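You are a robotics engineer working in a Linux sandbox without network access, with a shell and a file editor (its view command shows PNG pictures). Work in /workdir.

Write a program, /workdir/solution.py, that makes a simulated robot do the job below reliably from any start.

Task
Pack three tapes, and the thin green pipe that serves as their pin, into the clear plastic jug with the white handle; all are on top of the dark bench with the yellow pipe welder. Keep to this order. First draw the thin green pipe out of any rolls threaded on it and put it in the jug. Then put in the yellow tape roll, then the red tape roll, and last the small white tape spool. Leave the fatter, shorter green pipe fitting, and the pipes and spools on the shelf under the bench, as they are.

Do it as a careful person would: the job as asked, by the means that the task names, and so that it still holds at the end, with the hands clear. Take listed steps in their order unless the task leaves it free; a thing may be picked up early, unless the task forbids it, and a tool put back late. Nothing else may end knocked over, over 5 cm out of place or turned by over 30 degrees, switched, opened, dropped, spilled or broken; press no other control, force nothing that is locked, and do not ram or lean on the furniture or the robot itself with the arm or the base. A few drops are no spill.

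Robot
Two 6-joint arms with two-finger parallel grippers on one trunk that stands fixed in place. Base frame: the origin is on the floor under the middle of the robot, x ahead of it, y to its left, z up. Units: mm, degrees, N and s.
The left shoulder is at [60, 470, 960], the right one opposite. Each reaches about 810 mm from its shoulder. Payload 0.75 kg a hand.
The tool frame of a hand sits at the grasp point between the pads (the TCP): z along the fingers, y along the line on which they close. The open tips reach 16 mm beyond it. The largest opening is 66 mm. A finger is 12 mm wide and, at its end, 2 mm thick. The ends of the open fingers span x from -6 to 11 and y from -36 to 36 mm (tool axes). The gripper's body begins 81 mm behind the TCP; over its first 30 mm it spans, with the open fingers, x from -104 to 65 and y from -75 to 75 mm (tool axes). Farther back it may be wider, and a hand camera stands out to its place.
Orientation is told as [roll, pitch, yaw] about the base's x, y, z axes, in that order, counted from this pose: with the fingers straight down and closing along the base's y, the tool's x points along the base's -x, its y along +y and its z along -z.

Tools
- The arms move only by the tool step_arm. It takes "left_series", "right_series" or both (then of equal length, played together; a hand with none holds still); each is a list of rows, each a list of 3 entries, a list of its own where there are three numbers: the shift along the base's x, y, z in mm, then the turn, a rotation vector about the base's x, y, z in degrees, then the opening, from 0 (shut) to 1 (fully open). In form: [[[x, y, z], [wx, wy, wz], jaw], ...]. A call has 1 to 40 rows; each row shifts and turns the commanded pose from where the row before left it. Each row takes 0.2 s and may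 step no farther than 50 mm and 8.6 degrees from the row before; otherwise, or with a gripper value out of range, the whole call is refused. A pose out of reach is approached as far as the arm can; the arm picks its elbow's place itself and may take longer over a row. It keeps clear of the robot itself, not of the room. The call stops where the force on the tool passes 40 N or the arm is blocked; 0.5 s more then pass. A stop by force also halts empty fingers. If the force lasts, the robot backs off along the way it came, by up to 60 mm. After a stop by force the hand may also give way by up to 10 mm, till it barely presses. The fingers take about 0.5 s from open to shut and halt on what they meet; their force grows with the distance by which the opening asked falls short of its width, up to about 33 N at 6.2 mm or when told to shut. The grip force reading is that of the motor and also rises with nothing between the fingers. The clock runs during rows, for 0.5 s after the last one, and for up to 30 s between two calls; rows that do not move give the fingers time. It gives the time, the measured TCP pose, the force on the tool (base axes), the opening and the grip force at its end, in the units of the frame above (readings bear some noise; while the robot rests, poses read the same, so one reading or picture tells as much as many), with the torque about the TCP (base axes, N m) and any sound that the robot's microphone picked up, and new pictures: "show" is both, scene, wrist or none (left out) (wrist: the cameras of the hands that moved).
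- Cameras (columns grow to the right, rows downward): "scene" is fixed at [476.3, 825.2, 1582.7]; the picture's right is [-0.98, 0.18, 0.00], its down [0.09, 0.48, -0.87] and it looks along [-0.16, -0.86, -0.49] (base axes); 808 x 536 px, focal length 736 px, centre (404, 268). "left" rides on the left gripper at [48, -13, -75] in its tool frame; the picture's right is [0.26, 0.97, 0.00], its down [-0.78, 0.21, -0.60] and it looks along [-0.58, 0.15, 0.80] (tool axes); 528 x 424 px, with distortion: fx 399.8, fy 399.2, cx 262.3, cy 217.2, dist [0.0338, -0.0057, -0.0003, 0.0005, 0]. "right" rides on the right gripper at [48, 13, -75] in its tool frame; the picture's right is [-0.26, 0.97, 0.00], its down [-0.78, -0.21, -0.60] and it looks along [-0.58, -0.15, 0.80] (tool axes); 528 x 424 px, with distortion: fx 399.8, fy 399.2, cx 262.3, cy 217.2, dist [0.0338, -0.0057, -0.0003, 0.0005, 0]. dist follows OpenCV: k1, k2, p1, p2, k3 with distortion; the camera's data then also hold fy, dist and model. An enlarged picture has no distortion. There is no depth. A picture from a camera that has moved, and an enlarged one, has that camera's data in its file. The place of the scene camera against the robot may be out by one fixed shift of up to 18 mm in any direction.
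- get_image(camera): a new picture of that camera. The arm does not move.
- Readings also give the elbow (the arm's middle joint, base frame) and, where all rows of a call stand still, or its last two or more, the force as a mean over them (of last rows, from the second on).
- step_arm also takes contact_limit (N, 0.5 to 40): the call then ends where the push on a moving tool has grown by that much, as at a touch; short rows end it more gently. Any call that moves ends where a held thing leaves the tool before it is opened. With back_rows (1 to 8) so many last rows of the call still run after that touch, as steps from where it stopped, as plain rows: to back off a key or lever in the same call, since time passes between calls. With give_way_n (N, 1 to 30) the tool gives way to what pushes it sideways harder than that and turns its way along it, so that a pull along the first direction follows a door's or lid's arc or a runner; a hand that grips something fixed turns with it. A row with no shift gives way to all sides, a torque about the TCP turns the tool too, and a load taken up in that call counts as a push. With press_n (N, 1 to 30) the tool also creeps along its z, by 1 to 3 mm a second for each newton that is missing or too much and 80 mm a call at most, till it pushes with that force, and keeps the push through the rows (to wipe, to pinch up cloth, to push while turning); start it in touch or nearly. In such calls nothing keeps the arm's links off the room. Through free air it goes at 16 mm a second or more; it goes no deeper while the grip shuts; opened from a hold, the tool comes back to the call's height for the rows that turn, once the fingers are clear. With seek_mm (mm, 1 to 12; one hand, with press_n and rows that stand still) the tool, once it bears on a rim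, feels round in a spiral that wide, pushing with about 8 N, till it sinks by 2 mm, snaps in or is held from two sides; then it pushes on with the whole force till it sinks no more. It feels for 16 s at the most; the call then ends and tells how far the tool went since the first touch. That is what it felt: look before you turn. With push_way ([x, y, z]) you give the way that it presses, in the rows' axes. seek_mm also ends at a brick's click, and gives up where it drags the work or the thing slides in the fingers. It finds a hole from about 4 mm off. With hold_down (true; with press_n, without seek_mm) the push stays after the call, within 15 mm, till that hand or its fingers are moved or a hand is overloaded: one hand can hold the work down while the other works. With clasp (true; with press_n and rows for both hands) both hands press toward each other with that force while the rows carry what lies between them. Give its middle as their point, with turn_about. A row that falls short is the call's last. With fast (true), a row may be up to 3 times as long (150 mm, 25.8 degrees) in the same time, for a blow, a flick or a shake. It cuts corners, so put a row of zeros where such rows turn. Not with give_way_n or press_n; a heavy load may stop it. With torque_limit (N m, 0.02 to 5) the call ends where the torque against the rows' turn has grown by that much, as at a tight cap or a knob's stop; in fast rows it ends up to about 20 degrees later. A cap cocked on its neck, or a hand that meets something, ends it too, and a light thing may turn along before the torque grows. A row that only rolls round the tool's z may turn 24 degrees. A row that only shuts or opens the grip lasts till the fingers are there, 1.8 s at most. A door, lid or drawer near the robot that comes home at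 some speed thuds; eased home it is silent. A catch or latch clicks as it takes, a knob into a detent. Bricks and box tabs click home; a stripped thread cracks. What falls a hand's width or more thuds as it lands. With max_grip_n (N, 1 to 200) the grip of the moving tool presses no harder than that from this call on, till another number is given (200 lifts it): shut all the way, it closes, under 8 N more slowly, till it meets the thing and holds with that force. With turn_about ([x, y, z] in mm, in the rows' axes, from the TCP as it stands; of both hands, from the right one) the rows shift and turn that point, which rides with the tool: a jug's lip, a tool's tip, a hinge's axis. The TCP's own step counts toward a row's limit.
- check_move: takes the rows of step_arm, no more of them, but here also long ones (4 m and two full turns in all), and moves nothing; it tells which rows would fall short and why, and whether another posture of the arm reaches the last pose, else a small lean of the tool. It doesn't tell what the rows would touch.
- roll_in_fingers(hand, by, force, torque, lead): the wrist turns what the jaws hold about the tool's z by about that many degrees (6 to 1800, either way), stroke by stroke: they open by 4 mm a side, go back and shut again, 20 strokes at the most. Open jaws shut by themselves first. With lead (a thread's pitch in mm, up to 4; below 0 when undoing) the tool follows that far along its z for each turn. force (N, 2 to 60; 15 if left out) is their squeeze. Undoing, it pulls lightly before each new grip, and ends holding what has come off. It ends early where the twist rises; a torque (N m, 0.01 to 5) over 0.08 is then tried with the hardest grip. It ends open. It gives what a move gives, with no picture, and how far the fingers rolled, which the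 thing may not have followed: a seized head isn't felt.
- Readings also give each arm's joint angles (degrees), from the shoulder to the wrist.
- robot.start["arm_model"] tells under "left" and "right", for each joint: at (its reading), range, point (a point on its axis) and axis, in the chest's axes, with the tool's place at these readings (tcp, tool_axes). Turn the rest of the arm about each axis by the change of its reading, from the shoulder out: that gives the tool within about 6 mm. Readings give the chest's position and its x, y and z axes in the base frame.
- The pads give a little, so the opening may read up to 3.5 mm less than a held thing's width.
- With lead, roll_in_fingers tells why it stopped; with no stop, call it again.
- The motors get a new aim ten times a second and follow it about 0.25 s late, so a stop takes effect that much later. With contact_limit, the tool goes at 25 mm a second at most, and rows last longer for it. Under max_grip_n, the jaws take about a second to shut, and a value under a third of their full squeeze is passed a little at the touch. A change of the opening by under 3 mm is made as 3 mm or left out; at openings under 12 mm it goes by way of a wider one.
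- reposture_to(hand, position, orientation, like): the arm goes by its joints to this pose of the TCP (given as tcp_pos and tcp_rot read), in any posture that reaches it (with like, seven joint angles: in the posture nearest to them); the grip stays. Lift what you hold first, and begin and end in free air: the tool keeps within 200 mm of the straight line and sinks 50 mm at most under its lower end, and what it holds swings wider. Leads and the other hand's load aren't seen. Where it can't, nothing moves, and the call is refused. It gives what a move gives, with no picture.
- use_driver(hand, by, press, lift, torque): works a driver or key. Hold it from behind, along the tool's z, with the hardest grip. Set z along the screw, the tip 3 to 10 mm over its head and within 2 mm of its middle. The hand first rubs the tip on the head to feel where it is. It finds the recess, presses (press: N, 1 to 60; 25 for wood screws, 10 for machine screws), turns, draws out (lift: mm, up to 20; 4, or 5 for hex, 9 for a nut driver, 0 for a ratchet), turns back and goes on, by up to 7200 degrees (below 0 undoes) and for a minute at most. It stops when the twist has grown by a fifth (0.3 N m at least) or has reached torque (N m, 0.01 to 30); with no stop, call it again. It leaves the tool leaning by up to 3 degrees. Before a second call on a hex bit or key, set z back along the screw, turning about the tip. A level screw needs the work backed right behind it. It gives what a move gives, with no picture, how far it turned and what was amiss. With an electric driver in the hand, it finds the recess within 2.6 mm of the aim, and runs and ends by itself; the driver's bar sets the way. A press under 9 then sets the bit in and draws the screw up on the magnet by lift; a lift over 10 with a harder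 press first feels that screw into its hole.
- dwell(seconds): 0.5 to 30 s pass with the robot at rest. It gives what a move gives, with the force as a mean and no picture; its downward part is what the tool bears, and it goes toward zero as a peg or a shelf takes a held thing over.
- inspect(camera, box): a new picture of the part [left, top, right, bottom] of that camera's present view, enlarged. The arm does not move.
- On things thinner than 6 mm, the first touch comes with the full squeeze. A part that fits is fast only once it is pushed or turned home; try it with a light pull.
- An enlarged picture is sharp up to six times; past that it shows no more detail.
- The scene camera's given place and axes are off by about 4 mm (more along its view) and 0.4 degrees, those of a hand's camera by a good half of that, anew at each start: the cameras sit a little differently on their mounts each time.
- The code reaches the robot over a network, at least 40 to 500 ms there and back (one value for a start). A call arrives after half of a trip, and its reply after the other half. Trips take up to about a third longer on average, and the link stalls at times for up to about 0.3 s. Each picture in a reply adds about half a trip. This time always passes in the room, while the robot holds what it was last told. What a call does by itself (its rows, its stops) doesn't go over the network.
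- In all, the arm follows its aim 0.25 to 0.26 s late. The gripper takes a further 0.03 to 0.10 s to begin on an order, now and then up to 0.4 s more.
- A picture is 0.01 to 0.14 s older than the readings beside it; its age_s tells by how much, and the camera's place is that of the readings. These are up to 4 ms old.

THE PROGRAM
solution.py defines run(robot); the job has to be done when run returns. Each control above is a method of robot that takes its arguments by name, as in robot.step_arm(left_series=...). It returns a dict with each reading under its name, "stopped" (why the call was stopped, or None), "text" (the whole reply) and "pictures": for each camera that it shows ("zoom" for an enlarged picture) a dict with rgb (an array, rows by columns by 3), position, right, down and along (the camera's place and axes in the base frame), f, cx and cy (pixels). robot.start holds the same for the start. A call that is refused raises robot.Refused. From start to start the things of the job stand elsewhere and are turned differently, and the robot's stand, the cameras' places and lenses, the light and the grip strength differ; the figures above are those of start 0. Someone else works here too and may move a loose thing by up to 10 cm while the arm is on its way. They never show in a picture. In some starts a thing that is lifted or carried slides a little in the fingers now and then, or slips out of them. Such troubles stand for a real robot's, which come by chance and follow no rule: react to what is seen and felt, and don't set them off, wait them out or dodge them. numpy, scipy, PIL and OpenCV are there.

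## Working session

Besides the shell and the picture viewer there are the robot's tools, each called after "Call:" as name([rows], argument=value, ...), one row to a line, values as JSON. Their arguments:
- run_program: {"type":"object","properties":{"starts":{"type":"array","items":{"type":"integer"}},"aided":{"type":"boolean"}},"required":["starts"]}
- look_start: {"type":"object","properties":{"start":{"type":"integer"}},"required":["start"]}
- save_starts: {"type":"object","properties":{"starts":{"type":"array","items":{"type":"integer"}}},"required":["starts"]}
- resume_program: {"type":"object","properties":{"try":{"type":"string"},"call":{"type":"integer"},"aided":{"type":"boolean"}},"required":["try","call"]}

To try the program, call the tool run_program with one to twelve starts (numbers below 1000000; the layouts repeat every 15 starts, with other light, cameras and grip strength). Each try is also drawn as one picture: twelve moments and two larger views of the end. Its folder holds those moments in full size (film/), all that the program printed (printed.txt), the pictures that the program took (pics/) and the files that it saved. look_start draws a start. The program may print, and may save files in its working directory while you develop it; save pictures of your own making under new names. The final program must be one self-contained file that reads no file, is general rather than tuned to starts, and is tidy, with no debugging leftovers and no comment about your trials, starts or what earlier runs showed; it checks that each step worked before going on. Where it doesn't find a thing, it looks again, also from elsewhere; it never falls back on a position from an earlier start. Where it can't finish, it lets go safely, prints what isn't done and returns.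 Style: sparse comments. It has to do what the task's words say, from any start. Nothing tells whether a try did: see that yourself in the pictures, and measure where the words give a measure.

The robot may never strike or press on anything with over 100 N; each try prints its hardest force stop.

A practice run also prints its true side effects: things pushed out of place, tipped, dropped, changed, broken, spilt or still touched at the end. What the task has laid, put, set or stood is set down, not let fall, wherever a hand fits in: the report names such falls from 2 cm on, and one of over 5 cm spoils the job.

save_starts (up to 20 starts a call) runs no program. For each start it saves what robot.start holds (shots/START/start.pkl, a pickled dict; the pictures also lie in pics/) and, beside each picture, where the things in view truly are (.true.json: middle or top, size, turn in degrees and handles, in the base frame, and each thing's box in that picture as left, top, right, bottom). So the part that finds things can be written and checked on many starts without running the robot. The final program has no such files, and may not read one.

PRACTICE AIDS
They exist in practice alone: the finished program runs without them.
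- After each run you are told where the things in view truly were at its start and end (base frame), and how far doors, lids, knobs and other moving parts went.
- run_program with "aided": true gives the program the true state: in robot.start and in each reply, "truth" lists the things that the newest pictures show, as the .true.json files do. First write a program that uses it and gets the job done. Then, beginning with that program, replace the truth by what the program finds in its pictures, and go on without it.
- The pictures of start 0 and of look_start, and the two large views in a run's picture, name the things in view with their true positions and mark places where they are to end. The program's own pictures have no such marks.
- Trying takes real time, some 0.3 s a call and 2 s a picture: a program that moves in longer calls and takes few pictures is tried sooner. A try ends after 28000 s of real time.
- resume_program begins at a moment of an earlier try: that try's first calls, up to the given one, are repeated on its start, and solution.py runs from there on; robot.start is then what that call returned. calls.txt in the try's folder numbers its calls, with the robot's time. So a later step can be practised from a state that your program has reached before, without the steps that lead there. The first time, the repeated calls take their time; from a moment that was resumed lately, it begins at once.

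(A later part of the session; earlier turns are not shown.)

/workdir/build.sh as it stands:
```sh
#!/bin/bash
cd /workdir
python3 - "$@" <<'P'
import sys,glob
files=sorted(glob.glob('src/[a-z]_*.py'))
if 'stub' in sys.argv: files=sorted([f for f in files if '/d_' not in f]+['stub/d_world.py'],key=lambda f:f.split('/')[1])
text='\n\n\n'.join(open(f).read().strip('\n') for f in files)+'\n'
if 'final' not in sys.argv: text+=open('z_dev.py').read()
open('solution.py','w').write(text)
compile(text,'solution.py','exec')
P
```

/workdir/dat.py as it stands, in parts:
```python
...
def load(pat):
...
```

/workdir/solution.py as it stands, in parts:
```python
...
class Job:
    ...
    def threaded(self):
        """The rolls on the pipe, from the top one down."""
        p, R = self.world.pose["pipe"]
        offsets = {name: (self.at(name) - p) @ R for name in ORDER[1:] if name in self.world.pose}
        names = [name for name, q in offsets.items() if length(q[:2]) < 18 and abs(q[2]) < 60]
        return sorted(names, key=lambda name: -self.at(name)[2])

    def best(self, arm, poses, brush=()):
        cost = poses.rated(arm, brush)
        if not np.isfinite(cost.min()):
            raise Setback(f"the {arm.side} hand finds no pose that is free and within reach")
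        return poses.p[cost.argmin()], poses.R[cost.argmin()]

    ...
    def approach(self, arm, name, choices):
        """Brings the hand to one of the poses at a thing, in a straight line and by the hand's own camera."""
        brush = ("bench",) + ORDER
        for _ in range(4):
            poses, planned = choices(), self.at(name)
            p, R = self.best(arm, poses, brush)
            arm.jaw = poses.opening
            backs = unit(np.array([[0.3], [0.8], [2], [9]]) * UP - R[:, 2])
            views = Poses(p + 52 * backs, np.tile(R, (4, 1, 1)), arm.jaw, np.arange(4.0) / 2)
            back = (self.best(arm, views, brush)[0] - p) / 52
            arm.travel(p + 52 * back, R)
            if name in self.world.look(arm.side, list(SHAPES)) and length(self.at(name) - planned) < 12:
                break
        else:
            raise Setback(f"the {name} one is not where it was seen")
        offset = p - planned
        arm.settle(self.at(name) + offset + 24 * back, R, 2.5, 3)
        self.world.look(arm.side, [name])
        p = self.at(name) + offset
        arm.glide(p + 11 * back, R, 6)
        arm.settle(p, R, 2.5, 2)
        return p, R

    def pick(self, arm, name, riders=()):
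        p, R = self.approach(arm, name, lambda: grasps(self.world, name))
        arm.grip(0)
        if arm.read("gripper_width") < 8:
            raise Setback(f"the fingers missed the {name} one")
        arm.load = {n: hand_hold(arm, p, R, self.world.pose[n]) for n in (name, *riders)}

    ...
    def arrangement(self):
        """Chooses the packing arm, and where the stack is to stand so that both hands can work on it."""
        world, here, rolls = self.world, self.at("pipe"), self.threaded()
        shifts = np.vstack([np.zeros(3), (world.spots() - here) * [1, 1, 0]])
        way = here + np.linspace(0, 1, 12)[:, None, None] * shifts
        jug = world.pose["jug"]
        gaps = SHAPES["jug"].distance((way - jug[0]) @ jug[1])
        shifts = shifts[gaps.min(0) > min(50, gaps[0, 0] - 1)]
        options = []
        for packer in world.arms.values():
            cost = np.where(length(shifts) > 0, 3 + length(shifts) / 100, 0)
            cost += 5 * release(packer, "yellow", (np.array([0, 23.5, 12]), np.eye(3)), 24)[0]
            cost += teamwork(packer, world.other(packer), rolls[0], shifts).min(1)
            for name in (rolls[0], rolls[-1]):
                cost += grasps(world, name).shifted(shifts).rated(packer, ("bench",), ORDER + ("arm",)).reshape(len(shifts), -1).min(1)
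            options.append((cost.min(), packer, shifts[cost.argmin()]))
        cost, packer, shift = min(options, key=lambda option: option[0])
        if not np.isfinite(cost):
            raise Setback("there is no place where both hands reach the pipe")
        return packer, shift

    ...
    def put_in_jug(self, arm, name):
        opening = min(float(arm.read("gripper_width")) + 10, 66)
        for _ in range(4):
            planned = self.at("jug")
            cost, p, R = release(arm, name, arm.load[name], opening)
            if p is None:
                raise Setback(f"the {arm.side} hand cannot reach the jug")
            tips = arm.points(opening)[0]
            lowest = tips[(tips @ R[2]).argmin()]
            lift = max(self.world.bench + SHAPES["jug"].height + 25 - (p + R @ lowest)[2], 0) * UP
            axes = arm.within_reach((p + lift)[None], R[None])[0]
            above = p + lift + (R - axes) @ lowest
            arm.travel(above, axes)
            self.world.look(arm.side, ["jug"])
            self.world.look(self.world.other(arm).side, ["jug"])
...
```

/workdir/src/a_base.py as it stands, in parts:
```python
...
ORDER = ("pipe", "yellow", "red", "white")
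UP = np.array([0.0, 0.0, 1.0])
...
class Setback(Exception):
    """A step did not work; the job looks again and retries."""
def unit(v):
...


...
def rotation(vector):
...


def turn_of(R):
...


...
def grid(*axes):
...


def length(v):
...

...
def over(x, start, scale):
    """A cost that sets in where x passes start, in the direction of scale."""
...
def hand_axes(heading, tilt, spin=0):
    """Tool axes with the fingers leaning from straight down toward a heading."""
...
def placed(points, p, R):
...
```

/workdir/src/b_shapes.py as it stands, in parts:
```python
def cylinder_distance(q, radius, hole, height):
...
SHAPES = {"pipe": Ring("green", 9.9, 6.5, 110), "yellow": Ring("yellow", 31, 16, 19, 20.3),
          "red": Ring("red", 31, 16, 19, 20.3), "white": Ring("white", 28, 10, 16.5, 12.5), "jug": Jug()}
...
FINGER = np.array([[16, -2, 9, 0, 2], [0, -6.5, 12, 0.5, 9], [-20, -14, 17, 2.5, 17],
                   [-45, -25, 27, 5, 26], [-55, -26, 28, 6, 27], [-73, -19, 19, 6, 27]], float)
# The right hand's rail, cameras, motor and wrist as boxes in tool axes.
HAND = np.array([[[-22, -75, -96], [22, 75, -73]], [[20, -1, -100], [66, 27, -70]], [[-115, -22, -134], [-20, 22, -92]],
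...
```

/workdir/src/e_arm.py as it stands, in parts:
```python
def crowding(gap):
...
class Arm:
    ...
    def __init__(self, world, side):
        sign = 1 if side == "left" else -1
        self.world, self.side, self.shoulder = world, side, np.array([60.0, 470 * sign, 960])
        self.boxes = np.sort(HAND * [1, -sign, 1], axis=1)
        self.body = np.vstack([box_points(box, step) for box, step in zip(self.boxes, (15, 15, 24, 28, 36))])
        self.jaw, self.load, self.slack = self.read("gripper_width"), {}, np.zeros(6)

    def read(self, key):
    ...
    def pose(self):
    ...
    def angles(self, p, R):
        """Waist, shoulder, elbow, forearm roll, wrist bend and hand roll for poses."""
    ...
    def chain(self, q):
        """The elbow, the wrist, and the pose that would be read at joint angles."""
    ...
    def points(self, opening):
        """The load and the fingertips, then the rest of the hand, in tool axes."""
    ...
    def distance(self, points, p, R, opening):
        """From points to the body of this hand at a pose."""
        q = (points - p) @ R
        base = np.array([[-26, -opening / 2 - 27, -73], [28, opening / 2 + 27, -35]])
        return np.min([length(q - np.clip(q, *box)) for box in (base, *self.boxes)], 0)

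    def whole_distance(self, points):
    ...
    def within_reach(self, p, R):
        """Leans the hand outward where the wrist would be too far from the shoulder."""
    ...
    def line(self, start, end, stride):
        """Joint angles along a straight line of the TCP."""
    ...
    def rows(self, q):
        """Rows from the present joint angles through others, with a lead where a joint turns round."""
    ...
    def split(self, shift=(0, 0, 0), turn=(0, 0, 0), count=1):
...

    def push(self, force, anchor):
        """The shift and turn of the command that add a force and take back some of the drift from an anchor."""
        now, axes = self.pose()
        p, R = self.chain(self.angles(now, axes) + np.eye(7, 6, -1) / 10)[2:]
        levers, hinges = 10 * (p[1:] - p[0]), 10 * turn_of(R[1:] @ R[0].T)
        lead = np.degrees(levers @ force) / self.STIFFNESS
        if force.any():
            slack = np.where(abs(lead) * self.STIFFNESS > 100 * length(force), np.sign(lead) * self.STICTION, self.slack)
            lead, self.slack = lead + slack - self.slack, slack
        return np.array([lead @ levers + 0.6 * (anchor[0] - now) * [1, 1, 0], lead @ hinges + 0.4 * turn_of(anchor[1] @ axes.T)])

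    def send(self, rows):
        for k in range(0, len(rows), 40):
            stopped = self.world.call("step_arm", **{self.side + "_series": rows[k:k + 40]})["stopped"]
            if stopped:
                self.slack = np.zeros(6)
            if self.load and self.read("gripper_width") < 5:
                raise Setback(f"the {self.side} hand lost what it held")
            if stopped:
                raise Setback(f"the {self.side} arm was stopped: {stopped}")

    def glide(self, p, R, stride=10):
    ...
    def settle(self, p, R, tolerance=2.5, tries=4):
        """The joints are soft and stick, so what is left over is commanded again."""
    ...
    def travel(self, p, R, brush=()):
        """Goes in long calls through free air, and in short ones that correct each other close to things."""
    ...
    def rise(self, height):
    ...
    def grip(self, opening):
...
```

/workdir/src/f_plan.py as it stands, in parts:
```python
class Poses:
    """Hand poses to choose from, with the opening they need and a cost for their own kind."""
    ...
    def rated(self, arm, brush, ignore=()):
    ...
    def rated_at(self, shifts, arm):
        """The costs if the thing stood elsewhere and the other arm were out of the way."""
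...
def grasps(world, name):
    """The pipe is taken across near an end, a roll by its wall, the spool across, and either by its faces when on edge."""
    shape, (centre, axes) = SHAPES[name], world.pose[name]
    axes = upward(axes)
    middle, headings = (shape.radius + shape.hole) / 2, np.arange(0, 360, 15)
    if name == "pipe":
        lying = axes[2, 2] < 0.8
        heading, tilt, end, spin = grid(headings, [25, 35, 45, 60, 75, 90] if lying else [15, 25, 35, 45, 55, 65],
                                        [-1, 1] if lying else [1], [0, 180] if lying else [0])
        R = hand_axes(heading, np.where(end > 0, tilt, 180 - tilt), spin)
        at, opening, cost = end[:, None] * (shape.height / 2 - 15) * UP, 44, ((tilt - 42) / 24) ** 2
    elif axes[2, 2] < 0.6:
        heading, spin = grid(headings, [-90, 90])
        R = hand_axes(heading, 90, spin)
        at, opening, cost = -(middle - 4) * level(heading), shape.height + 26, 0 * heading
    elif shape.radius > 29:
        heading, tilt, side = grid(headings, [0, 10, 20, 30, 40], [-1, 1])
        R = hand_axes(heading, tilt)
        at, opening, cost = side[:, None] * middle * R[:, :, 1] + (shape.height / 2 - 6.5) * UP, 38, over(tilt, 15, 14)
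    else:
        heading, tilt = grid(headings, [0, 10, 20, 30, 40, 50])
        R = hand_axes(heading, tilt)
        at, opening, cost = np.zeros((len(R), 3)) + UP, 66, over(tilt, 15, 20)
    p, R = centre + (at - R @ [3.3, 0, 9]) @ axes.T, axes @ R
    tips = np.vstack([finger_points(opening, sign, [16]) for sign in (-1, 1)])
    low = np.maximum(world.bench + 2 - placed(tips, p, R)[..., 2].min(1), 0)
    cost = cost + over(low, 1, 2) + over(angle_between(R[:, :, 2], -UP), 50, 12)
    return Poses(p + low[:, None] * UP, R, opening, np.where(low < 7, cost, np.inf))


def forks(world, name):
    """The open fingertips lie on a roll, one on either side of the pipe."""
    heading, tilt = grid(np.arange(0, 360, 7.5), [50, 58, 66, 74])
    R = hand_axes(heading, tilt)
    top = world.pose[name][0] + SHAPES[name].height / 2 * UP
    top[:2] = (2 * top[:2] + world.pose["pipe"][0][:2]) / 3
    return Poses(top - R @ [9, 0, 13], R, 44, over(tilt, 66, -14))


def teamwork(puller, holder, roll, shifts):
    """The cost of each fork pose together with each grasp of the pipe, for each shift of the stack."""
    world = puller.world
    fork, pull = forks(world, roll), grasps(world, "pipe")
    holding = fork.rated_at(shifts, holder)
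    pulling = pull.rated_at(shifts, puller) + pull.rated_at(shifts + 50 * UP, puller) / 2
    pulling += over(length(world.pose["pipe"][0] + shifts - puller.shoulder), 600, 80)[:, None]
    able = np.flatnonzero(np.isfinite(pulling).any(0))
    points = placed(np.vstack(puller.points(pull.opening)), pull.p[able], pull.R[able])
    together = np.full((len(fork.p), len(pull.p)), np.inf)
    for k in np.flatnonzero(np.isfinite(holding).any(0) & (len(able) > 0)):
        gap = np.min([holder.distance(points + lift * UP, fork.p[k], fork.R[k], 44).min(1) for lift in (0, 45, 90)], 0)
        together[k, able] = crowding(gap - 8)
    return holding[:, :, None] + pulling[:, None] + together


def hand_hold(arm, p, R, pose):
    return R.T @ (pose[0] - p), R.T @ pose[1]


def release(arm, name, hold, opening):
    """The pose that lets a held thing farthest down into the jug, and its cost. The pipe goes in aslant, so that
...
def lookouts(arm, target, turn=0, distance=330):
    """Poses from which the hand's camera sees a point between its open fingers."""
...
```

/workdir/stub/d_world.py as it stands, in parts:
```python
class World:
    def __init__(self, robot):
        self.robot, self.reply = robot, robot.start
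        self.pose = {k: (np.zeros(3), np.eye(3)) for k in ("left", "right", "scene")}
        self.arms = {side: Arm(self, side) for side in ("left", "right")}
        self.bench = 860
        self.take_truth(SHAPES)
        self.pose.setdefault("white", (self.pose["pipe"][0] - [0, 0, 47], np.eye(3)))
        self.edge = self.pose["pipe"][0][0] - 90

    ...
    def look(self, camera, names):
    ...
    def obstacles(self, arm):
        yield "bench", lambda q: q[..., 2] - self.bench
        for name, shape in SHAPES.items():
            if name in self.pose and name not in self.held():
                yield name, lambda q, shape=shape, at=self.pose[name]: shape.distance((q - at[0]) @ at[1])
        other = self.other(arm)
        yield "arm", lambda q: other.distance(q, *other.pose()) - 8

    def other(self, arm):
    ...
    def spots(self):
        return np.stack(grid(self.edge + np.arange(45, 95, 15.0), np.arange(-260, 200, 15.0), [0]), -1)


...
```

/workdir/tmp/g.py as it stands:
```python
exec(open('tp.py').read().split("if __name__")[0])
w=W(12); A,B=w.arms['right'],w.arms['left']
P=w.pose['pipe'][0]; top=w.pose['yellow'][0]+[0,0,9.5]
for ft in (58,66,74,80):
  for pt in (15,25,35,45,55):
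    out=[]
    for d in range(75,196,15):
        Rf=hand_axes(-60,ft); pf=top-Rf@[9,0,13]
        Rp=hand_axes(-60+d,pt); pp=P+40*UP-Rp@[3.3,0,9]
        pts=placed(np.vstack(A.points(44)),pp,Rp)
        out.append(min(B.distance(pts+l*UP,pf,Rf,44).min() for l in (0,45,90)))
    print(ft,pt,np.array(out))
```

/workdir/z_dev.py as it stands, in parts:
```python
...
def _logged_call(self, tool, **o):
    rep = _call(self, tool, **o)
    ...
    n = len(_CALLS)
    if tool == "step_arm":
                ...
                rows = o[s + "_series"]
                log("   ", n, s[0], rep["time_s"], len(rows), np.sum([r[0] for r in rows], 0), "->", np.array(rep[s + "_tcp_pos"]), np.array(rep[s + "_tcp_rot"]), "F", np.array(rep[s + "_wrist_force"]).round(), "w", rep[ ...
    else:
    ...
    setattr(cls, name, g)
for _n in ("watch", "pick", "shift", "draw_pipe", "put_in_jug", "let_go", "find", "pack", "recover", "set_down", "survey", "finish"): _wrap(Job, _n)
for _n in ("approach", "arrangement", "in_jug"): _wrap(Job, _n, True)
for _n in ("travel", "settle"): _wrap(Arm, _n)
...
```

```bash
cd /workdir; python3 - <<'E'
s=open('src/e_arm.py').read()
s=s.replace('''        """From points to the body of this hand at a pose."""
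        q = (points - p) @ R
        base = np.array([[-26, -opening / 2 - 27, -73], [28, opening / 2 + 27, -35]])
        return np.min([length(q - np.clip(q, *box)) for box in (base, *self.boxes)], 0)
''','''        """From points to this hand at a pose."""
        q = (points - p) @ R
        gaps = [length(q - np.clip(q, *box)) for box in self.boxes]
        q[..., 1] = abs(q[..., 1]) - opening / 2
        return np.min(gaps + [length(q - np.clip(q, *box)) for box in FINGER_BOXES], 0)
''')
open('src/e_arm.py','w').write(s)
s=open('src/b_shapes.py').read()
s=s.replace('''# The right hand's rail''','''FINGER_BOXES = [np.array([[a[1], a[3], a[0] - 12], [a[2], a[4], a[0] + 10]]) for a in FINGER[1:5]]
# The right hand's rail''')
open('src/b_shapes.py','w').write(s)
E
sed -i 's/A.points(44)/A.points(38)/' tmp/g.py; cat >> tmp/g.py <<'E'
Rf=hand_axes(-60,70); pf=top-Rf@[9,0,13]
for d in (90,105,120,150):
  Rp=hand_axes(-60+d,40); pp=P+40*UP-Rp@[3.3,0,9]; L=np.vstack(A.points(38)); pts=placed(L,pp,Rp)
  for l in (0,45,90):
    g=B.distance(pts+l*UP,pf,Rf,44); k=g.argmin(); print(d,l,g[k].round(),L[k],(pts[k]+l*UP-pf)@Rf)
E
python3 tmp/g.py
```

```text
58 15 [0. 0. 0. 0. 0. 0. 0. 0. 0.]
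58 25 [0. 0. 0. 0. 0. 0. 0. 0. 0.]
58 35 [0. 0. 0. 0. 3. 5. 4. 5. 5.]
58 45 [0. 0. 0. 3. 2. 6. 4. 5. 5.]
58 55 [0. 0. 0. 3. 1. 4. 4. 5. 6.]
66 15 [0. 0. 0. 0. 1. 0. 0. 0. 0.]
66 25 [0. 0. 1. 6. 7. 5. 7. 8. 8.]
66 35 [0. 0. 5. 7. 8. 6. 7. 9. 8.]
66 45 [0. 0. 3. 6. 6. 6. 6. 9. 7.]
66 55 [0. 0. 4. 6. 5. 7. 6. 9. 7.]
74 15 [ 0.  0.  0. 11.  8.  9.  9. 11. 10.]
74 25 [ 0.  0. 10. 12.  8.  9. 10. 12. 11.]
74 35 [ 0.  5. 12. 10.  9.  8. 10. 12. 11.]
74 45 [ 0.  6. 11.  9. 10.  8. 10. 13. 11.]
74 55 [ 0.  1. 10.  9.  8.  8.  9. 13. 10.]
80 15 [ 0.  7.  9. 12. 11. 12. 12. 15. 13.]
80 25 [ 0.  7. 16. 13. 10. 12. 13. 15. 14.]
80 35 [ 1. 11. 15. 13. 11. 11. 13. 16. 14.]
80 45 [ 3. 11. 14. 12. 11. 11. 13. 16. 14.]
80 55 [ 5.  7. 13. 11. 11. 10. 12. 16. 13.]
90 0 5.0 [ 17.  36. -20.] [-30. -30. -40.]
90 45 10.0 [-26.  46. -55.] [-120.  -20.  -83.]
90 90 20.0 [  1.  41. -33.] [-132.  -26.  -82.]
105 0 8.0 [ 17.  36. -20.] [-33. -38. -32.]
105 45 17.0 [-25.  45. -45.] [-114.  -25.  -75.]
105 90 25.0 [-14.  36. -20.] [-134.  -15.  -75.]
120 0 8.0 [11. 25.  6.] [-21. -20. -18.]
120 45 27.0 [-25.  45. -45.] [-117.  -35.  -68.]
120 90 30.0 [-9. 30. -6.] [-123.  -16.  -63.]
150 0 7.0 [ 9. 21. 16.] [-17. -19.  -8.]
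150 45 37.0 [ 9. 21. 16.] [-60. -19. -24.]
150 90 41.0 [-9. 30. -6.] [-127.  -27.  -53.]
```

```bash
cd /workdir; python3 - <<'E'
s=open('src/f_plan.py').read()
s=s.replace("end[:, None] * (shape.height / 2 - 15) * UP, 44,","end[:, None] * (shape.height / 2 - 13) * UP, 38,")
s=s.replace('''    points = placed(np.vstack(puller.points(pull.opening)), pull.p[able], pull.R[able])
''','''    tips, rest = puller.points(pull.opening)
    points, grace = placed(np.vstack([tips, rest]), pull.p[able], pull.R[able]), np.r_[[14] * len(tips), [-4] * len(rest)]
''')
s=s.replace('''        gap = np.min([holder.distance(points + lift * UP, fork.p[k], fork.R[k], 44).min(1) for lift in (0, 45, 90)], 0)
        together[k, able] = crowding(gap - 8)''','''        gaps = [holder.distance(points + lift * UP, fork.p[k], fork.R[k], fork.opening) + grace for lift in (0, 45, 90)]
        together[k, able] = crowding(np.min(gaps, (0, 2)))''')
s=s.replace("R, 44, over(tilt, 66, -14))","R, 46, over(tilt, 66, -14))")
s=s.replace("grid(np.arange(0, 360, 7.5), [50, 58, 66, 74])","grid(np.arange(0, 360, 7.5), [58, 66, 74])")
open('src/f_plan.py','w').write(s)
E
(python3 tp.py 0 1 2 3 4 5 6 > tmp/a.txt &  python3 tp.py 7 8 9 10 11 12 13 14 > tmp/b.txt; wait); cat tmp/a.txt tmp/b.txt | grep -v "^   t" | tr -s ' ' | sed 's/\. / /g; s/\.\]/]/g'
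```

```text
layout 0 [ 438 -190] [448 76]
 pull l here [0 0] 13.3 fork (135, 58) [ 57 50 100 -123] pull (-60, 65) [34 1 17 -1]
 pull l y [ 0 80] 5.6 fork (120, 66) [ 63 65 86 -117] pull (-30, 55) [ 45 47 40 -61]
 pull l xy [-40 80] 3.1 fork (142, 66) [ 50 58 104 -120] pull (-45, 45) [ 49 21 39 -30]
 pull l over [-40 380] 5.6 fork (30, 74) [ 32 -81 42 93] pull (-90, 35) [ 94 -38 56 83]
 pull r here [0 0] 3.8 fork (-45, 66) [ 33 54 23 -61] pull (90, 35) [ 85 38 60 -83]
 pull r y [ 0 40] 3.3 fork (-38, 66) [ 47 74 27 -84] pull (105, 35) [ 73 37 70 -90]
 pull r xy [-40 -20] 3.2 fork (-75, 66) [ 36 -51 18 56] pull (60, 35) [106 29 36 -50]
layout 1 [ 388 -140] [367 124]
 pull l here [0 0] 4.7 fork (150, 58) [ 52 47 106 -125] pull (-60, 45) [41 2 39 -3]
 pull l y [ 0 80] 2.1 fork (135, 66) [ 53 62 93 -116] pull (-60, 35) [56 -2 45 3]
 pull l xy [-20 60] 2.2 fork (128, 66) [ 72 65 85 -121] pull (-60, 45) [66 1 28 -2]
 pull r here [0 0] 3.4 fork (-30, 66) [ 53 78 39 -95] pull (105, 35) [ 84 38 64 -89]
 pull r y [ 0 -20] 3.3 fork (-38, 66) [ 51 78 31 -91] pull (105, 35) [ 86 38 65 -91]
 pull r xy [-40 -40] 2.9 fork (-83, 58) [ 49 -49 25 58] pull (60, 45) [119 47 22 -61]
layout 2 [ 438 -140] [457 44]
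 pull l here [0 0] 8.5 fork (135, 58) [ 50 52 99 -117] pull (-45, 55) [ 41 28 31 -35]
 pull l y [ 0 20] 7.0 fork (135, 66) [ 45 60 102 -116] pull (-30, 55) [ 40 45 42 -59]
 pull l xy [-40 80] 3.3 fork (128, 66) [ 60 65 87 -116] pull (-15, 45) [ 49 42 58 -69]
 pull l over [-40 360] 7.1 fork (53, 66) [ 30 -44 20 49] pull (-90, 35) [ 97 -39 58 87]
 pull r here [0 0] 3.3 fork (-30, 66) [ 45 73 35 -87] pull (105, 35) [ 71 37 70 -89]
 pull r y [ 0 -20] 3.2 fork (-38, 66) [ 43 70 28 -80] pull (105, 35) [ 74 37 70 -91]
 pull r xy [ 0 -20] 3.2 fork (-38, 66) [ 43 70 28 -80] pull (105, 35) [ 74 37 70 -91]
layout 3 [ 438 -140] [404 58]
 pull l here [0 0] 6.9 fork (135, 58) [ 50 52 99 -117] pull (-45, 55) [ 41 28 31 -35]
 pull l y [ 0 20] 6.3 fork (135, 66) [ 45 60 102 -116] pull (-60, 45) [37 -4 41 5]
 pull l xy [-40 20] 5.0 fork (142, 66) [ 52 57 104 -121] pull (-30, 55) [ 48 50 42 -67]
 pull r here [0 0] 3.5 fork (-30, 66) [ 45 73 35 -87] pull (105, 35) [ 71 37 70 -89]
 pull r y [ 0 -20] 3.2 fork (-38, 66) [ 43 70 28 -80] pull (105, 35) [ 74 37 70 -91]
 pull r xy [ 0 -20] 3.2 fork (-38, 66) [ 43 70 28 -80] pull (105, 35) [ 74 37 70 -91]
layout 4 [ 439 -190] [439 -77]
 pull l over [-20 340] 3.2 fork (38, 66) [ 51 -77 28 89] pull (-105, 35) [ 78 -37 68 90]
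 pull r xy [-40 0] 8.5 fork (-30, 74) [ 31 81 42 -93] pull (90, 35) [ 94 38 56 -83]
 pull r over [-40 280] 3.2 fork (-142, 66) [ 45 -59 103 117] pull (30, 45) [ 49 -35 48 53]
layout 5 [ 488 -140] [439 30]
 pull l xy [-40 0] 14.7 fork (128, 58) [ 55 54 93 -116] pull (-30, 65) [ 40 63 37 -75]
 pull r here [0 0] 10.5 fork (-22, 74) [ 30 80 42 -92] pull (105, 35) [ 56 36 76 -87]
 pull r y [ 0 -40] 6.2 fork (-45, 74) [ 32 80 15 -84] pull (75, 35) [ 79 34 53 -68]
 pull r xy [-40 -40] 3.7 fork (-45, 66) [ 36 56 21 -62] pull (90, 35) [ 82 37 60 -82]
layout 6 [ 338 -140] [353 17]
 pull l here [0 0] 8.3 fork (158, 66) [ 60 50 110 -131] pull (-30, 55) [ 47 53 48 -72]
 pull l y [ 0 -20] 7.3 fork (165, 58) [ 59 40 111 -135] pull (-30, 55) [ 38 50 51 -68]
 pull l xy [-40 20] 3.6 fork (150, 66) [ 75 55 98 -131] pull (-30, 45) [ 50 40 54 -64]
 pull l over [-40 380] 3.3 fork (53, 66) [ 37 -63 26 71] pull (-90, 35) [118 -40 54 86]
 pull r here [0 0] 3.8 fork (-15, 74) [ 43 81 63 -104] pull (105, 35) [ 94 39 60 -88]
 pull r y [ 0 -60] 3.1 fork (-45, 66) [ 47 74 28 -85] pull (90, 35) [107 39 52 -83]
 pull r xy [ 0 -60] 3.1 fork (-45, 66) [ 47 74 28 -85] pull (90, 35) [107 39 52 -83]
 pull r over [-40 360] 7.5 fork (-135, 66) [ 99 -54 92 140] pull (75, 55) [ 37 9 29 -11]
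layout 7 [ 488 -140] [474 140]
 pull l here [0 0] 12.5 fork (98, 58) [ 74 65 66 -110] pull (-45, 65) [ 41 41 18 -46]
 pull l y [ 0 80] 3.3 fork (112, 66) [ 47 68 80 -106] pull (-60, 45) [ 46 -13 38 18]
 pull l xy [-40 80] 2.3 fork (120, 66) [ 52 66 84 -111] pull (-60, 45) [ 57 -10 33 14]
 pull r here [0 0] 3.3 fork (-38, 66) [ 40 65 23 -73] pull (105, 35) [ 56 36 76 -87]
 pull r y [0 0] 3.3 fork (-38, 66) [ 40 65 23 -73] pull (105, 35) [ 56 36 76 -87]
 pull r xy [-40 -20] 2.4 fork (-75, 66) [ 43 -68 22 76] pull (60, 35) [ 91 25 39 -44]
layout 8 [ 388 -140] [372 37]
 pull l here [0 0] 6.1 fork (150, 58) [ 52 47 106 -125] pull (-60, 45) [41 2 39 -3]
 pull l y [0 0] 6.1 fork (150, 58) [ 52 47 106 -125] pull (-60, 45) [41 2 39 -3]
 pull l xy [-40 0] 4.8 fork (150, 66) [ 64 53 105 -129] pull (-75, 45) [ 49 -15 38 21]
 pull l over [-40 360] 4.8 fork (38, 74) [ 32 -82 38 93] pull (-90, 35) [107 -40 55 86]
 pull r here [0 0] 3.8 fork (-22, 74) [ 49 88 50 -106] pull (105, 35) [ 84 38 64 -89]
 pull r y [ 0 -40] 3.2 fork (-45, 66) [ 48 74 23 -83] pull (90, 35) [ 95 38 55 -82]
 pull r xy [-20 -40] 3.2 fork (-45, 66) [ 51 78 24 -88] pull (90, 35) [ 99 39 53 -81]
layout 9 [ 388 -140] [365 95]
 pull l here [0 0] 4.7 fork (150, 58) [ 52 47 106 -125] pull (-60, 45) [41 2 39 -3]
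 pull l y [ 0 40] 2.5 fork (128, 66) [ 69 64 88 -121] pull (-60, 45) [57 0 32 -0]
 pull l xy [-20 60] 2.3 fork (135, 66) [ 64 62 92 -120] pull (-60, 35) [54 1 46 -1]
 pull r here [0 0] 3.4 fork (-30, 66) [ 53 78 39 -95] pull (105, 35) [ 84 38 64 -89]
 pull r y [ 0 -20] 3.3 fork (-38, 66) [ 51 78 31 -91] pull (105, 35) [ 86 38 65 -91]
 pull r xy [-20 -40] 3.2 fork (-45, 66) [ 51 78 24 -88] pull (90, 35) [ 99 39 53 -81]
layout 10 [ 338 -140] [321 174]
 pull l here [0 0] 3.3 fork (158, 66) [ 60 50 110 -131] pull (-60, 45) [ 51 9 35 -12]
 pull l y [ 0 60] 2.1 fork (150, 66) [ 56 57 102 -122] pull (-60, 45) [71 7 27 -9]
 pull l xy [ 0 60] 2.1 fork (150, 66) [ 56 57 102 -122] pull (-60, 45) [71 7 27 -9]
 pull r here [0 0] 3.3 fork (-105, 58) [ 49 -62 49 85] pull (75, 45) [112 54 32 -77]
 pull r y [ 0 -60] 2.6 fork (-90, 66) [ 46 -73 29 85] pull (45, 35) [116 1 28 -2]
 pull r xy [-20 -60] 1.8 fork (-90, 66) [ 51 -77 26 88] pull (45, 35) [119 -2 28 4]
layout 11 [ 388 -190] [400 117]
 pull l here [0 0] 11.2 fork (150, 58) [ 60 44 106 -131] pull (-45, 65) [ 40 56 27 -64]
 pull l y [ 0 120] 2.4 fork (135, 66) [ 55 62 94 -117] pull (-45, 35) [ 51 13 49 -22]
 pull l xy [-40 100] 2.2 fork (150, 66) [ 55 56 104 -123] pull (-60, 45) [67 5 28 -7]
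 pull r here [0 0] 3.1 fork (-75, 58) [ 39 -33 24 38] pull (60, 45) [113 50 26 -69]
 pull r y [0 0] 3.1 fork (-75, 58) [ 39 -33 24 38] pull (60, 45) [113 50 26 -69]
 pull r xy [-40 -20] 1.9 fork (-90, 66) [ 39 -68 30 78] pull (45, 35) [116 5 28 -8]
layout 12 [ 439 -140] [405 170]
 pull l here [0 0] 6.0 fork (135, 58) [ 50 52 99 -117] pull (-60, 55) [44 -5 25 6]
 pull l y [ 0 100] 2.0 fork (120, 66) [ 51 67 82 -109] pull (-60, 45) [ 64 -12 30 17]
 pull l xy [-20 100] 2.0 fork (128, 66) [ 48 65 88 -110] pull (-60, 45) [ 68 -10 28 14]
 pull r here [0 0] 2.7 fork (-75, 58) [ 46 -47 26 56] pull (60, 45) [ 98 44 27 -60]
 pull r y [0 0] 2.7 fork (-75, 58) [ 46 -47 26 56] pull (60, 45) [ 98 44 27 -60]
 pull r xy [-40 -40] 2.1 fork (-83, 66) [ 45 -71 26 81] pull (60, 35) [103 26 35 -43]
layout 13 [ 489 -140] [457 -33]
 pull l over [-40 300] 3.3 fork (38, 66) [ 40 -67 27 77] pull (-105, 35) [ 71 -37 71 91]
 pull r over [-40 280] 11.0 fork (-128, 66) [ 55 -61 96 118] pull (30, 65) [ 39 -63 37 74]
layout 14 [ 488 -140] [464 28]
 pull l xy [-40 0] 11.4 fork (128, 58) [ 55 54 93 -116] pull (-30, 65) [ 40 63 37 -75]
 pull l over [-40 320] 10.4 fork (30, 74) [ 26 -78 38 88] pull (-90, 35) [ 82 -37 60 82]
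 pull r here [0 0] 7.5 fork (-22, 74) [ 30 80 42 -92] pull (105, 35) [ 56 36 76 -87]
 pull r y [ 0 -20] 6.2 fork (-30, 74) [ 28 79 33 -88] pull (90, 35) [ 69 36 64 -79]
 pull r xy [-40 -20] 3.4 fork (-38, 66) [ 40 68 27 -77] pull (105, 35) [ 71 37 71 -91]
```

```bash
cd /workdir; cat an2.py; cat t3.py; cat dat.py
```

```text
from an import *
def ang3(a,p,R):
    e,w=a.joints(p,R); up=angle_between(e-a.shoulder,UP)*np.sign(dot(e-a.shoulder,(w-a.shoulder)*[1,1,0]))
    return np.array([heading_of(w-a.shoulder),up,angle_between(w-e,UP)-up]),length(w-a.shoulder),length((w-a.shoulder)[:2]),length((e-a.shoulder)[:2])
def data(path):
    C=calls(path); w=W0(C[0][2]); out=[]
    cmd={s:a.reading() for s,a in w.arms.items()}
    for k,(tool,o,rep,*_) in enumerate(C[1:],1):
        if tool=='step_arm':
          for s,a in w.arms.items():
            if s+'_series' not in o: continue
            q0=a.read('joint angles'); p,R=cmd[s]
            for r in o[s+'_series']: p=p+r[0]; R=rotation(r[1])@R
            old=w.reply; w.reply=rep; pm,Rm=a.reading(); q1=a.read('joint angles')
            if rep['stopped']: p,R=pm,Rm
            cmd[s]=(p,R); qc,rc,_,_=ang3(a,p,R); qm,rm,hw,he=ang3(a,pm,Rm)
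            out.append(dict(k=k,s=s,mv=(q1-q0)[[0,1,3]],off=qc-qm,r=rm,rc=rc,hw=hw,he=he,n=len(o[s+'_series']),q=q1,F=a.read('wrist_force'),qm=qm)); w.reply=old
        w.reply=rep
    return out
if __name__=='__main__':
    import matplotlib
from dev import *
import pickle
D=load('runs/006*/data.pkl'); ims=[]
for s,t,c,p,r in D:
    if t=='jug' and s[-2:] in('20','21'):
        v=mkview(c,p,r); ims.append(v)
for (p,R),pic,rep in pickle.load(open('runs/007_start5/hand.pkl','rb'))[:2]: ims.append(mkview('right',rep['pictures']['right'],rep))
out=[]
for v in ims:
    im=(255*(v.rgb/255)**.5).astype('u1'); cs,_=cv2.findContours(v.open.astype('u1'),cv2.RETR_LIST,cv2.CHAIN_APPROX_NONE); cv2.drawContours(im,cs,-1,(255,0,255),1); out.append(im)
sheet(out,3,scale=.9)
import pickle, glob, numpy as np, cv2
def load(pat):
    out = []
    for f in sorted(glob.glob(pat)):
        s = f.split('/')[1]
        for tag, rep in pickle.load(open(f, 'rb')):
            for cam, p in rep['pictures'].items():
                out.append((s, tag, cam, p, rep))
    return out
def sheet(ims, cols, out='tmp/m.png', scale=1):
    ims = [cv2.resize(i, None, fx=scale, fy=scale, interpolation=cv2.INTER_AREA) for i in ims]
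    h = max(i.shape[0] for i in ims); w = max(i.shape[1] for i in ims)
    M = np.zeros((h * ((len(ims) + cols - 1) // cols), w * cols, 3), 'u1')
    for k, i in enumerate(ims): M[(k // cols) * h:(k // cols) * h + i.shape[0], (k % cols) * w:(k % cols) * w + i.shape[1]] = i
    cv2.imwrite(out, M[..., ::-1])
```

```bash
cd /workdir; cat > src/g_job.py <<'E'
class Job:
    def __init__(self, robot):
        self.world = World(robot)
        self.arms = list(self.world.arms.values())

    def at(self, name):
        return self.world.pose[name][0]

    def threaded(self):
        """The rolls on the pipe, from the top one down."""
        p, R = self.world.pose["pipe"]
        offsets = {name: (self.at(name) - p) @ R for name in ORDER[1:] if name in self.world.pose}
        names = [name for name, q in offsets.items() if length(q[:2]) < 18 and abs(q[2]) < 60]
        return sorted(names, key=lambda name: -self.at(name)[2])

    def best(self, arm, poses, brush=()):
        cost = poses.rated(arm, brush)
        if not np.isfinite(cost.min()):
            raise Setback(f"the {arm.side} hand finds no pose that is free and within reach")
        return poses.p[cost.argmin()], poses.R[cost.argmin()]

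    def watch(self, arm, target, turn=0, distance=330):
        arm.jaw = 66
        arm.travel(*self.best(arm, lookouts(arm, target, turn, distance)))

    def approach(self, arm, name, choices):
        """Brings the hand to one of the poses at a thing, in a straight line and by the hand's own camera."""
        brush = ("bench",) + ORDER
        for _ in range(4):
            poses, planned = choices(), self.at(name)
            p, R = self.best(arm, poses, brush)
            arm.jaw = poses.opening
            backs = unit(np.array([[0.3], [0.8], [2], [9]]) * UP - R[:, 2])
            views = Poses(p + 52 * backs, np.tile(R, (4, 1, 1)), arm.jaw, np.arange(4.0) / 2)
            back = (self.best(arm, views, brush)[0] - p) / 52
            arm.travel(p + 52 * back, R)
            if name in self.world.look(arm.side, list(SHAPES)) and length(self.at(name) - planned) < 12:
                break
        else:
            raise Setback(f"the {name} one is not where it was seen")
        offset = p - planned
        arm.settle(self.at(name) + offset + 24 * back, R, 2.5, 3)
        self.world.look(arm.side, [name])
        p = self.at(name) + offset
        arm.glide(p + 11 * back, R, 6)
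        arm.settle(p, R, 2.5, 2)
        return p, R

    def pick(self, arm, name, choices):
        self.approach(arm, name, choices)
        arm.grip(0)
        if arm.read("gripper_width") < 8:
            raise Setback(f"the fingers missed the {name} one")
        arm.load = {name: hand_hold(*arm.pose(), self.world.pose[name])}

    def let_go(self, arm, opening):
        p, R = arm.pose()
        for name, (offset, axes) in arm.load.items():
            self.world.pose[name] = p + R @ offset, R @ axes
        arm.load = {}
        arm.grip(opening)

    def arrangement(self):
        """Chooses the pulling arm, and where the stack is to stand so that both hands can work on it."""
        world, here, top = self.world, self.at("pipe"), self.threaded()[0]
        costs = [teamwork(arm, world.other(arm), top, np.zeros((1, 3))).min() for arm in self.arms]
        if min(costs) < 5.5:
            return self.arms[np.argmin(costs)], np.zeros(3)
        shifts = np.vstack([np.zeros(3), (world.spots() - here) * [1, 1, 0]])
        way = here + np.linspace(0, 1, 12)[:, None, None] * shifts
        jug = world.pose["jug"]
        gaps = SHAPES["jug"].distance((way - jug[0]) @ jug[1])
        effort = 2.0 * shifts.any(1) + length(shifts) / 200 + 3 * (gaps.min(0) < min(45, gaps[0, 0] - 1)) + over(gaps[-1], 80, -20)
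        costs = np.array([effort + teamwork(arm, world.other(arm), top, shifts).min((1, 2)) for arm in self.arms])
        if not np.isfinite(costs.min()):
            raise Setback("there is no place where both hands reach the pipe")
        arm, shift = np.unravel_index(costs.argmin(), costs.shape)
        return self.arms[arm], shifts[shift]

    def move_stack(self, goal):
        """Carries the pipe with its rolls to another place on the bench."""
        world, rolls = self.world, self.threaded()

        def choices(arm):
            poses = grasps(world, "pipe")
            there, tilts = poses.rated_at((goal - self.at("pipe"))[None], arm)[0], poses.R[:, 2] @ world.pose["pipe"][1][:, 2]
            tilts = (poses.R[:, :, 2] @ world.pose["pipe"][1][:, 2]).round(2)
            poses.cost = poses.cost + np.where(tilts[:, None] == tilts, there, np.inf).min(1)
            return poses

        arm = min(self.arms, key=lambda arm: choices(arm).rated_at(np.zeros((1, 3)), arm).min())
        self.pick(arm, "pipe", lambda: choices(arm))
        p, R = arm.pose()
        arm.load.update({name: hand_hold(p, R, world.pose[name]) for name in rolls})
        turns = rotation(np.arange(-90, 91, 10)[:, None] * UP)
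        ends = Poses(goal + turns @ (p - self.at("pipe")), turns @ R, 20, np.linspace(-1, 1, len(turns)) ** 2)
        arm.settle(p + 18 * UP, R, 4, 3)
        p, R = self.best(arm, ends, ("bench",))
        arm.travel(p + 20 * UP, R, ("bench",))
        arm.glide(p + 7 * UP, R, 5)
        arm.settle(p - 2 * UP, R, 2.5, 3)
        self.let_go(arm, 40)
        arm.settle(p + 45 * UP, arm.within_reach(p + 45 * UP, R), 8, 2)
        world.look(arm.side, list(SHAPES))
        return arm

    def draw_pipe(self, puller, holder):
        """One hand holds the rolls down, always harder than the other pulls, so that they stay flat on the bench."""
        world, top = self.world, self.threaded()[0]

        def choices():
            poses = forks(world, top)
            poses.cost = teamwork(puller, holder, top, np.zeros((1, 3)))[0].min(1)
            return poses

        self.approach(holder, top, choices)
        rest = holder.pose()
        preload = holder.bear(-9 * UP, rest) + holder.bear(-7 * UP, rest)
        self.pick(puller, "pipe", lambda: grasps(world, "pipe"))
        start = puller.pose()
        for pull in range(4, 37, 4):
            if pull > 8 and length(holder.read("wrist_force")) < 31:
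                preload += holder.bear(-4 * UP, rest)
            puller.bear(4 * UP, start)
            world.look("scene", [])
            if puller.pose()[0][2] > start[0][2] + 21:
                break
        for lift in (45, 80):
            if puller.pose()[0][2] < start[0][2] + lift - 8:
                puller.glide(start[0] + lift * UP, start[1], 8)
        world.look(holder.side, ORDER)
        holder.send(holder.split(*-preload, 3) + holder.rows(holder.line(holder.pose(), (rest[0] + 25 * UP, rest[1]), 12)))
        holder.settle(rest[0] + 25 * UP - 30 * rest[1][:, 2], rest[1], 8, 2)
        world.look(holder.side, ORDER)
        self.watch(holder, self.at("jug"), distance=400)

    def put_in_jug(self, arm, name):
        opening = min(float(arm.read("gripper_width")) + 10, 66)
        for _ in range(4):
            planned = self.at("jug")
            cost, p, R = release(arm, name, arm.load[name], opening)
            if p is None:
                raise Setback(f"the {arm.side} hand cannot reach the jug")
            tips = arm.points(opening)[0]
            lowest = tips[(tips @ R[2]).argmin()]
            lift = max(self.world.bench + SHAPES["jug"].height + 25 - (p + R @ lowest)[2], 0) * UP
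            axes = arm.within_reach(p + lift, R)
            above = p + lift + (R - axes) @ lowest
            arm.travel(above, axes)
            self.world.look(arm.side, ["jug"])
            self.world.look(self.world.other(arm).side, ["jug"])
            if length(self.at("jug") - planned) < 12:
                break
        moved = self.at("jug") - planned
        p, above = p + moved, above + moved
        arm.settle(above, axes, 3, 2)
        count = int(length(p - above) / 38) + 1
        for s in np.arange(1, count + 1) / count:
            arm.glide(above + s * (p - above), rotation(s * turn_of(R @ axes.T)) @ axes, 13)
        arm.settle(p, R, 4, 1)
        self.world.look("scene", [])
        self.let_go(arm, opening)
        arm.send(arm.split(count=2))
        arm.glide(p + 35 * UP, R)
        arm.settle(p + 60 * UP, arm.within_reach(p + 60 * UP, R), 10, 1)
        self.world.look(arm.side, list(SHAPES))

    def packer(self, name):
        hold = np.array([0, 23.5, 12]), np.eye(3)
        return min(self.arms, key=lambda arm: grasps(self.world, name).rated_at(np.zeros((1, 3)), arm).min() + 2 * release(arm, "yellow", hold, 24)[0])

    def run(self):
        world = self.world
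        for arm in self.arms:
            self.watch(arm, self.at("jug" if arm.side == "left" else "pipe"))
            world.look(arm.side, list(SHAPES))
        for name in ORDER:
            for attempt in range(2):
                try:
                    if name == "pipe" and self.threaded():
                        arm, shift = self.arrangement()
                        if shift.any():
                            self.watch(self.move_stack(self.at("pipe") + shift), self.at("pipe"))
                        self.draw_pipe(arm, world.other(arm))
                    else:
                        arm = self.packer(name)
                        if length(world.other(arm).pose()[0] - self.at("jug")) < 200:
                            self.watch(world.other(arm), self.at("jug"), distance=400)
                        self.pick(arm, name, lambda: grasps(world, name))
                        arm.rise(30)
                    self.put_in_jug(arm, name)
                    break
                except Setback:
                    world.look("scene", list(SHAPES))
                    for arm in self.arms:
                        arm.load = {}
                        arm.grip(44)
                        arm.rise(50)
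                    for arm in self.arms:
                        self.watch(arm, self.at(name))
                        world.look(arm.side, list(SHAPES))
        self.watch(arm, self.at("jug"))
        world.look(arm.side, list(SHAPES))


def run(robot):
    Job(robot).run()
E
python3 - <<'E'
s=open('/workdir/src/e_arm.py').read()
a=s.index('    def push(');b=s.index('    def send(')
s=s[:a]+'''    def bear(self, force, anchor):
        """Adds a force on what the hand touches and takes back its drift from an anchor. Returns the shift and turn commanded."""
        now, axes = self.pose()
        p, R = self.chain(self.angles(now, axes) + np.eye(7, 6, -1) / 10)[2:]
        levers, hinges = 10 * (p[1:] - p[0]), 10 * turn_of(R[1:] @ R[0].T)
        torque = np.degrees(levers @ force)
        slack = np.where(abs(torque) > 100 * length(force), np.sign(torque) * self.STICTION, self.slack)
        lead, self.slack = torque / self.STIFFNESS + slack - self.slack, slack
        step = np.array([lead @ levers + 0.6 * (anchor[0] - now) * [1, 1, 0], lead @ hinges + 0.4 * turn_of(anchor[1] @ axes.T)])
        self.send(self.split(*step, 2))
        return step

'''+s[b:]
open('/workdir/src/e_arm.py','w').write(s)
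s=open('/workdir/src/f_plan.py').read()
s=s.replace("def hand_hold(arm, p, R, pose)","def hand_hold(p, R, pose)")
open('/workdir/src/f_plan.py','w').write(s)
s=open('/workdir/stub/d_world.py').read()
s=s.replace("other.distance(q, *other.pose()) - 8","other.whole_distance(q) - 8\n        yield 'fitting', lambda q: cylinder_distance(q - self.P - [50, -160, -10], 22, -22, 90)\n        yield 'welder', lambda q: length(np.maximum(abs(q - self.P - [170, 90, -9]) - [60, 150, 46], 0))")
s=s.replace("        self.edge =","        self.P = self.pose['pipe'][0]\n        self.edge =")
s=s.replace("self.edge + np.arange(45, 95, 15.0), np.arange(-260, 200, 15.0)","self.edge + np.arange(50, 95, 20.0), self.P[1] + np.arange(-60, 390, 20.0)")
open('/workdir/stub/d_world.py','w').write(s)
s=open('/workdir/z_dev.py').read()
s=s.replace('"pick", "shift",','"pick", "move_stack",').replace('"approach", "arrangement",','"approach", "arrangement", "packer",')
s=s.replace('''"w", rep[s + "_gripper_width"], rep["stopped"] or "")''','''"w", rep[s + "_gripper_width"], rep["stopped"] or "", *[l[:200] for l in rep["text"].split("\\n") if "out of reach" in l])''')
open('/workdir/z_dev.py','w').write(s)
E
./build.sh stub && echo ok
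```

```text
ok
```

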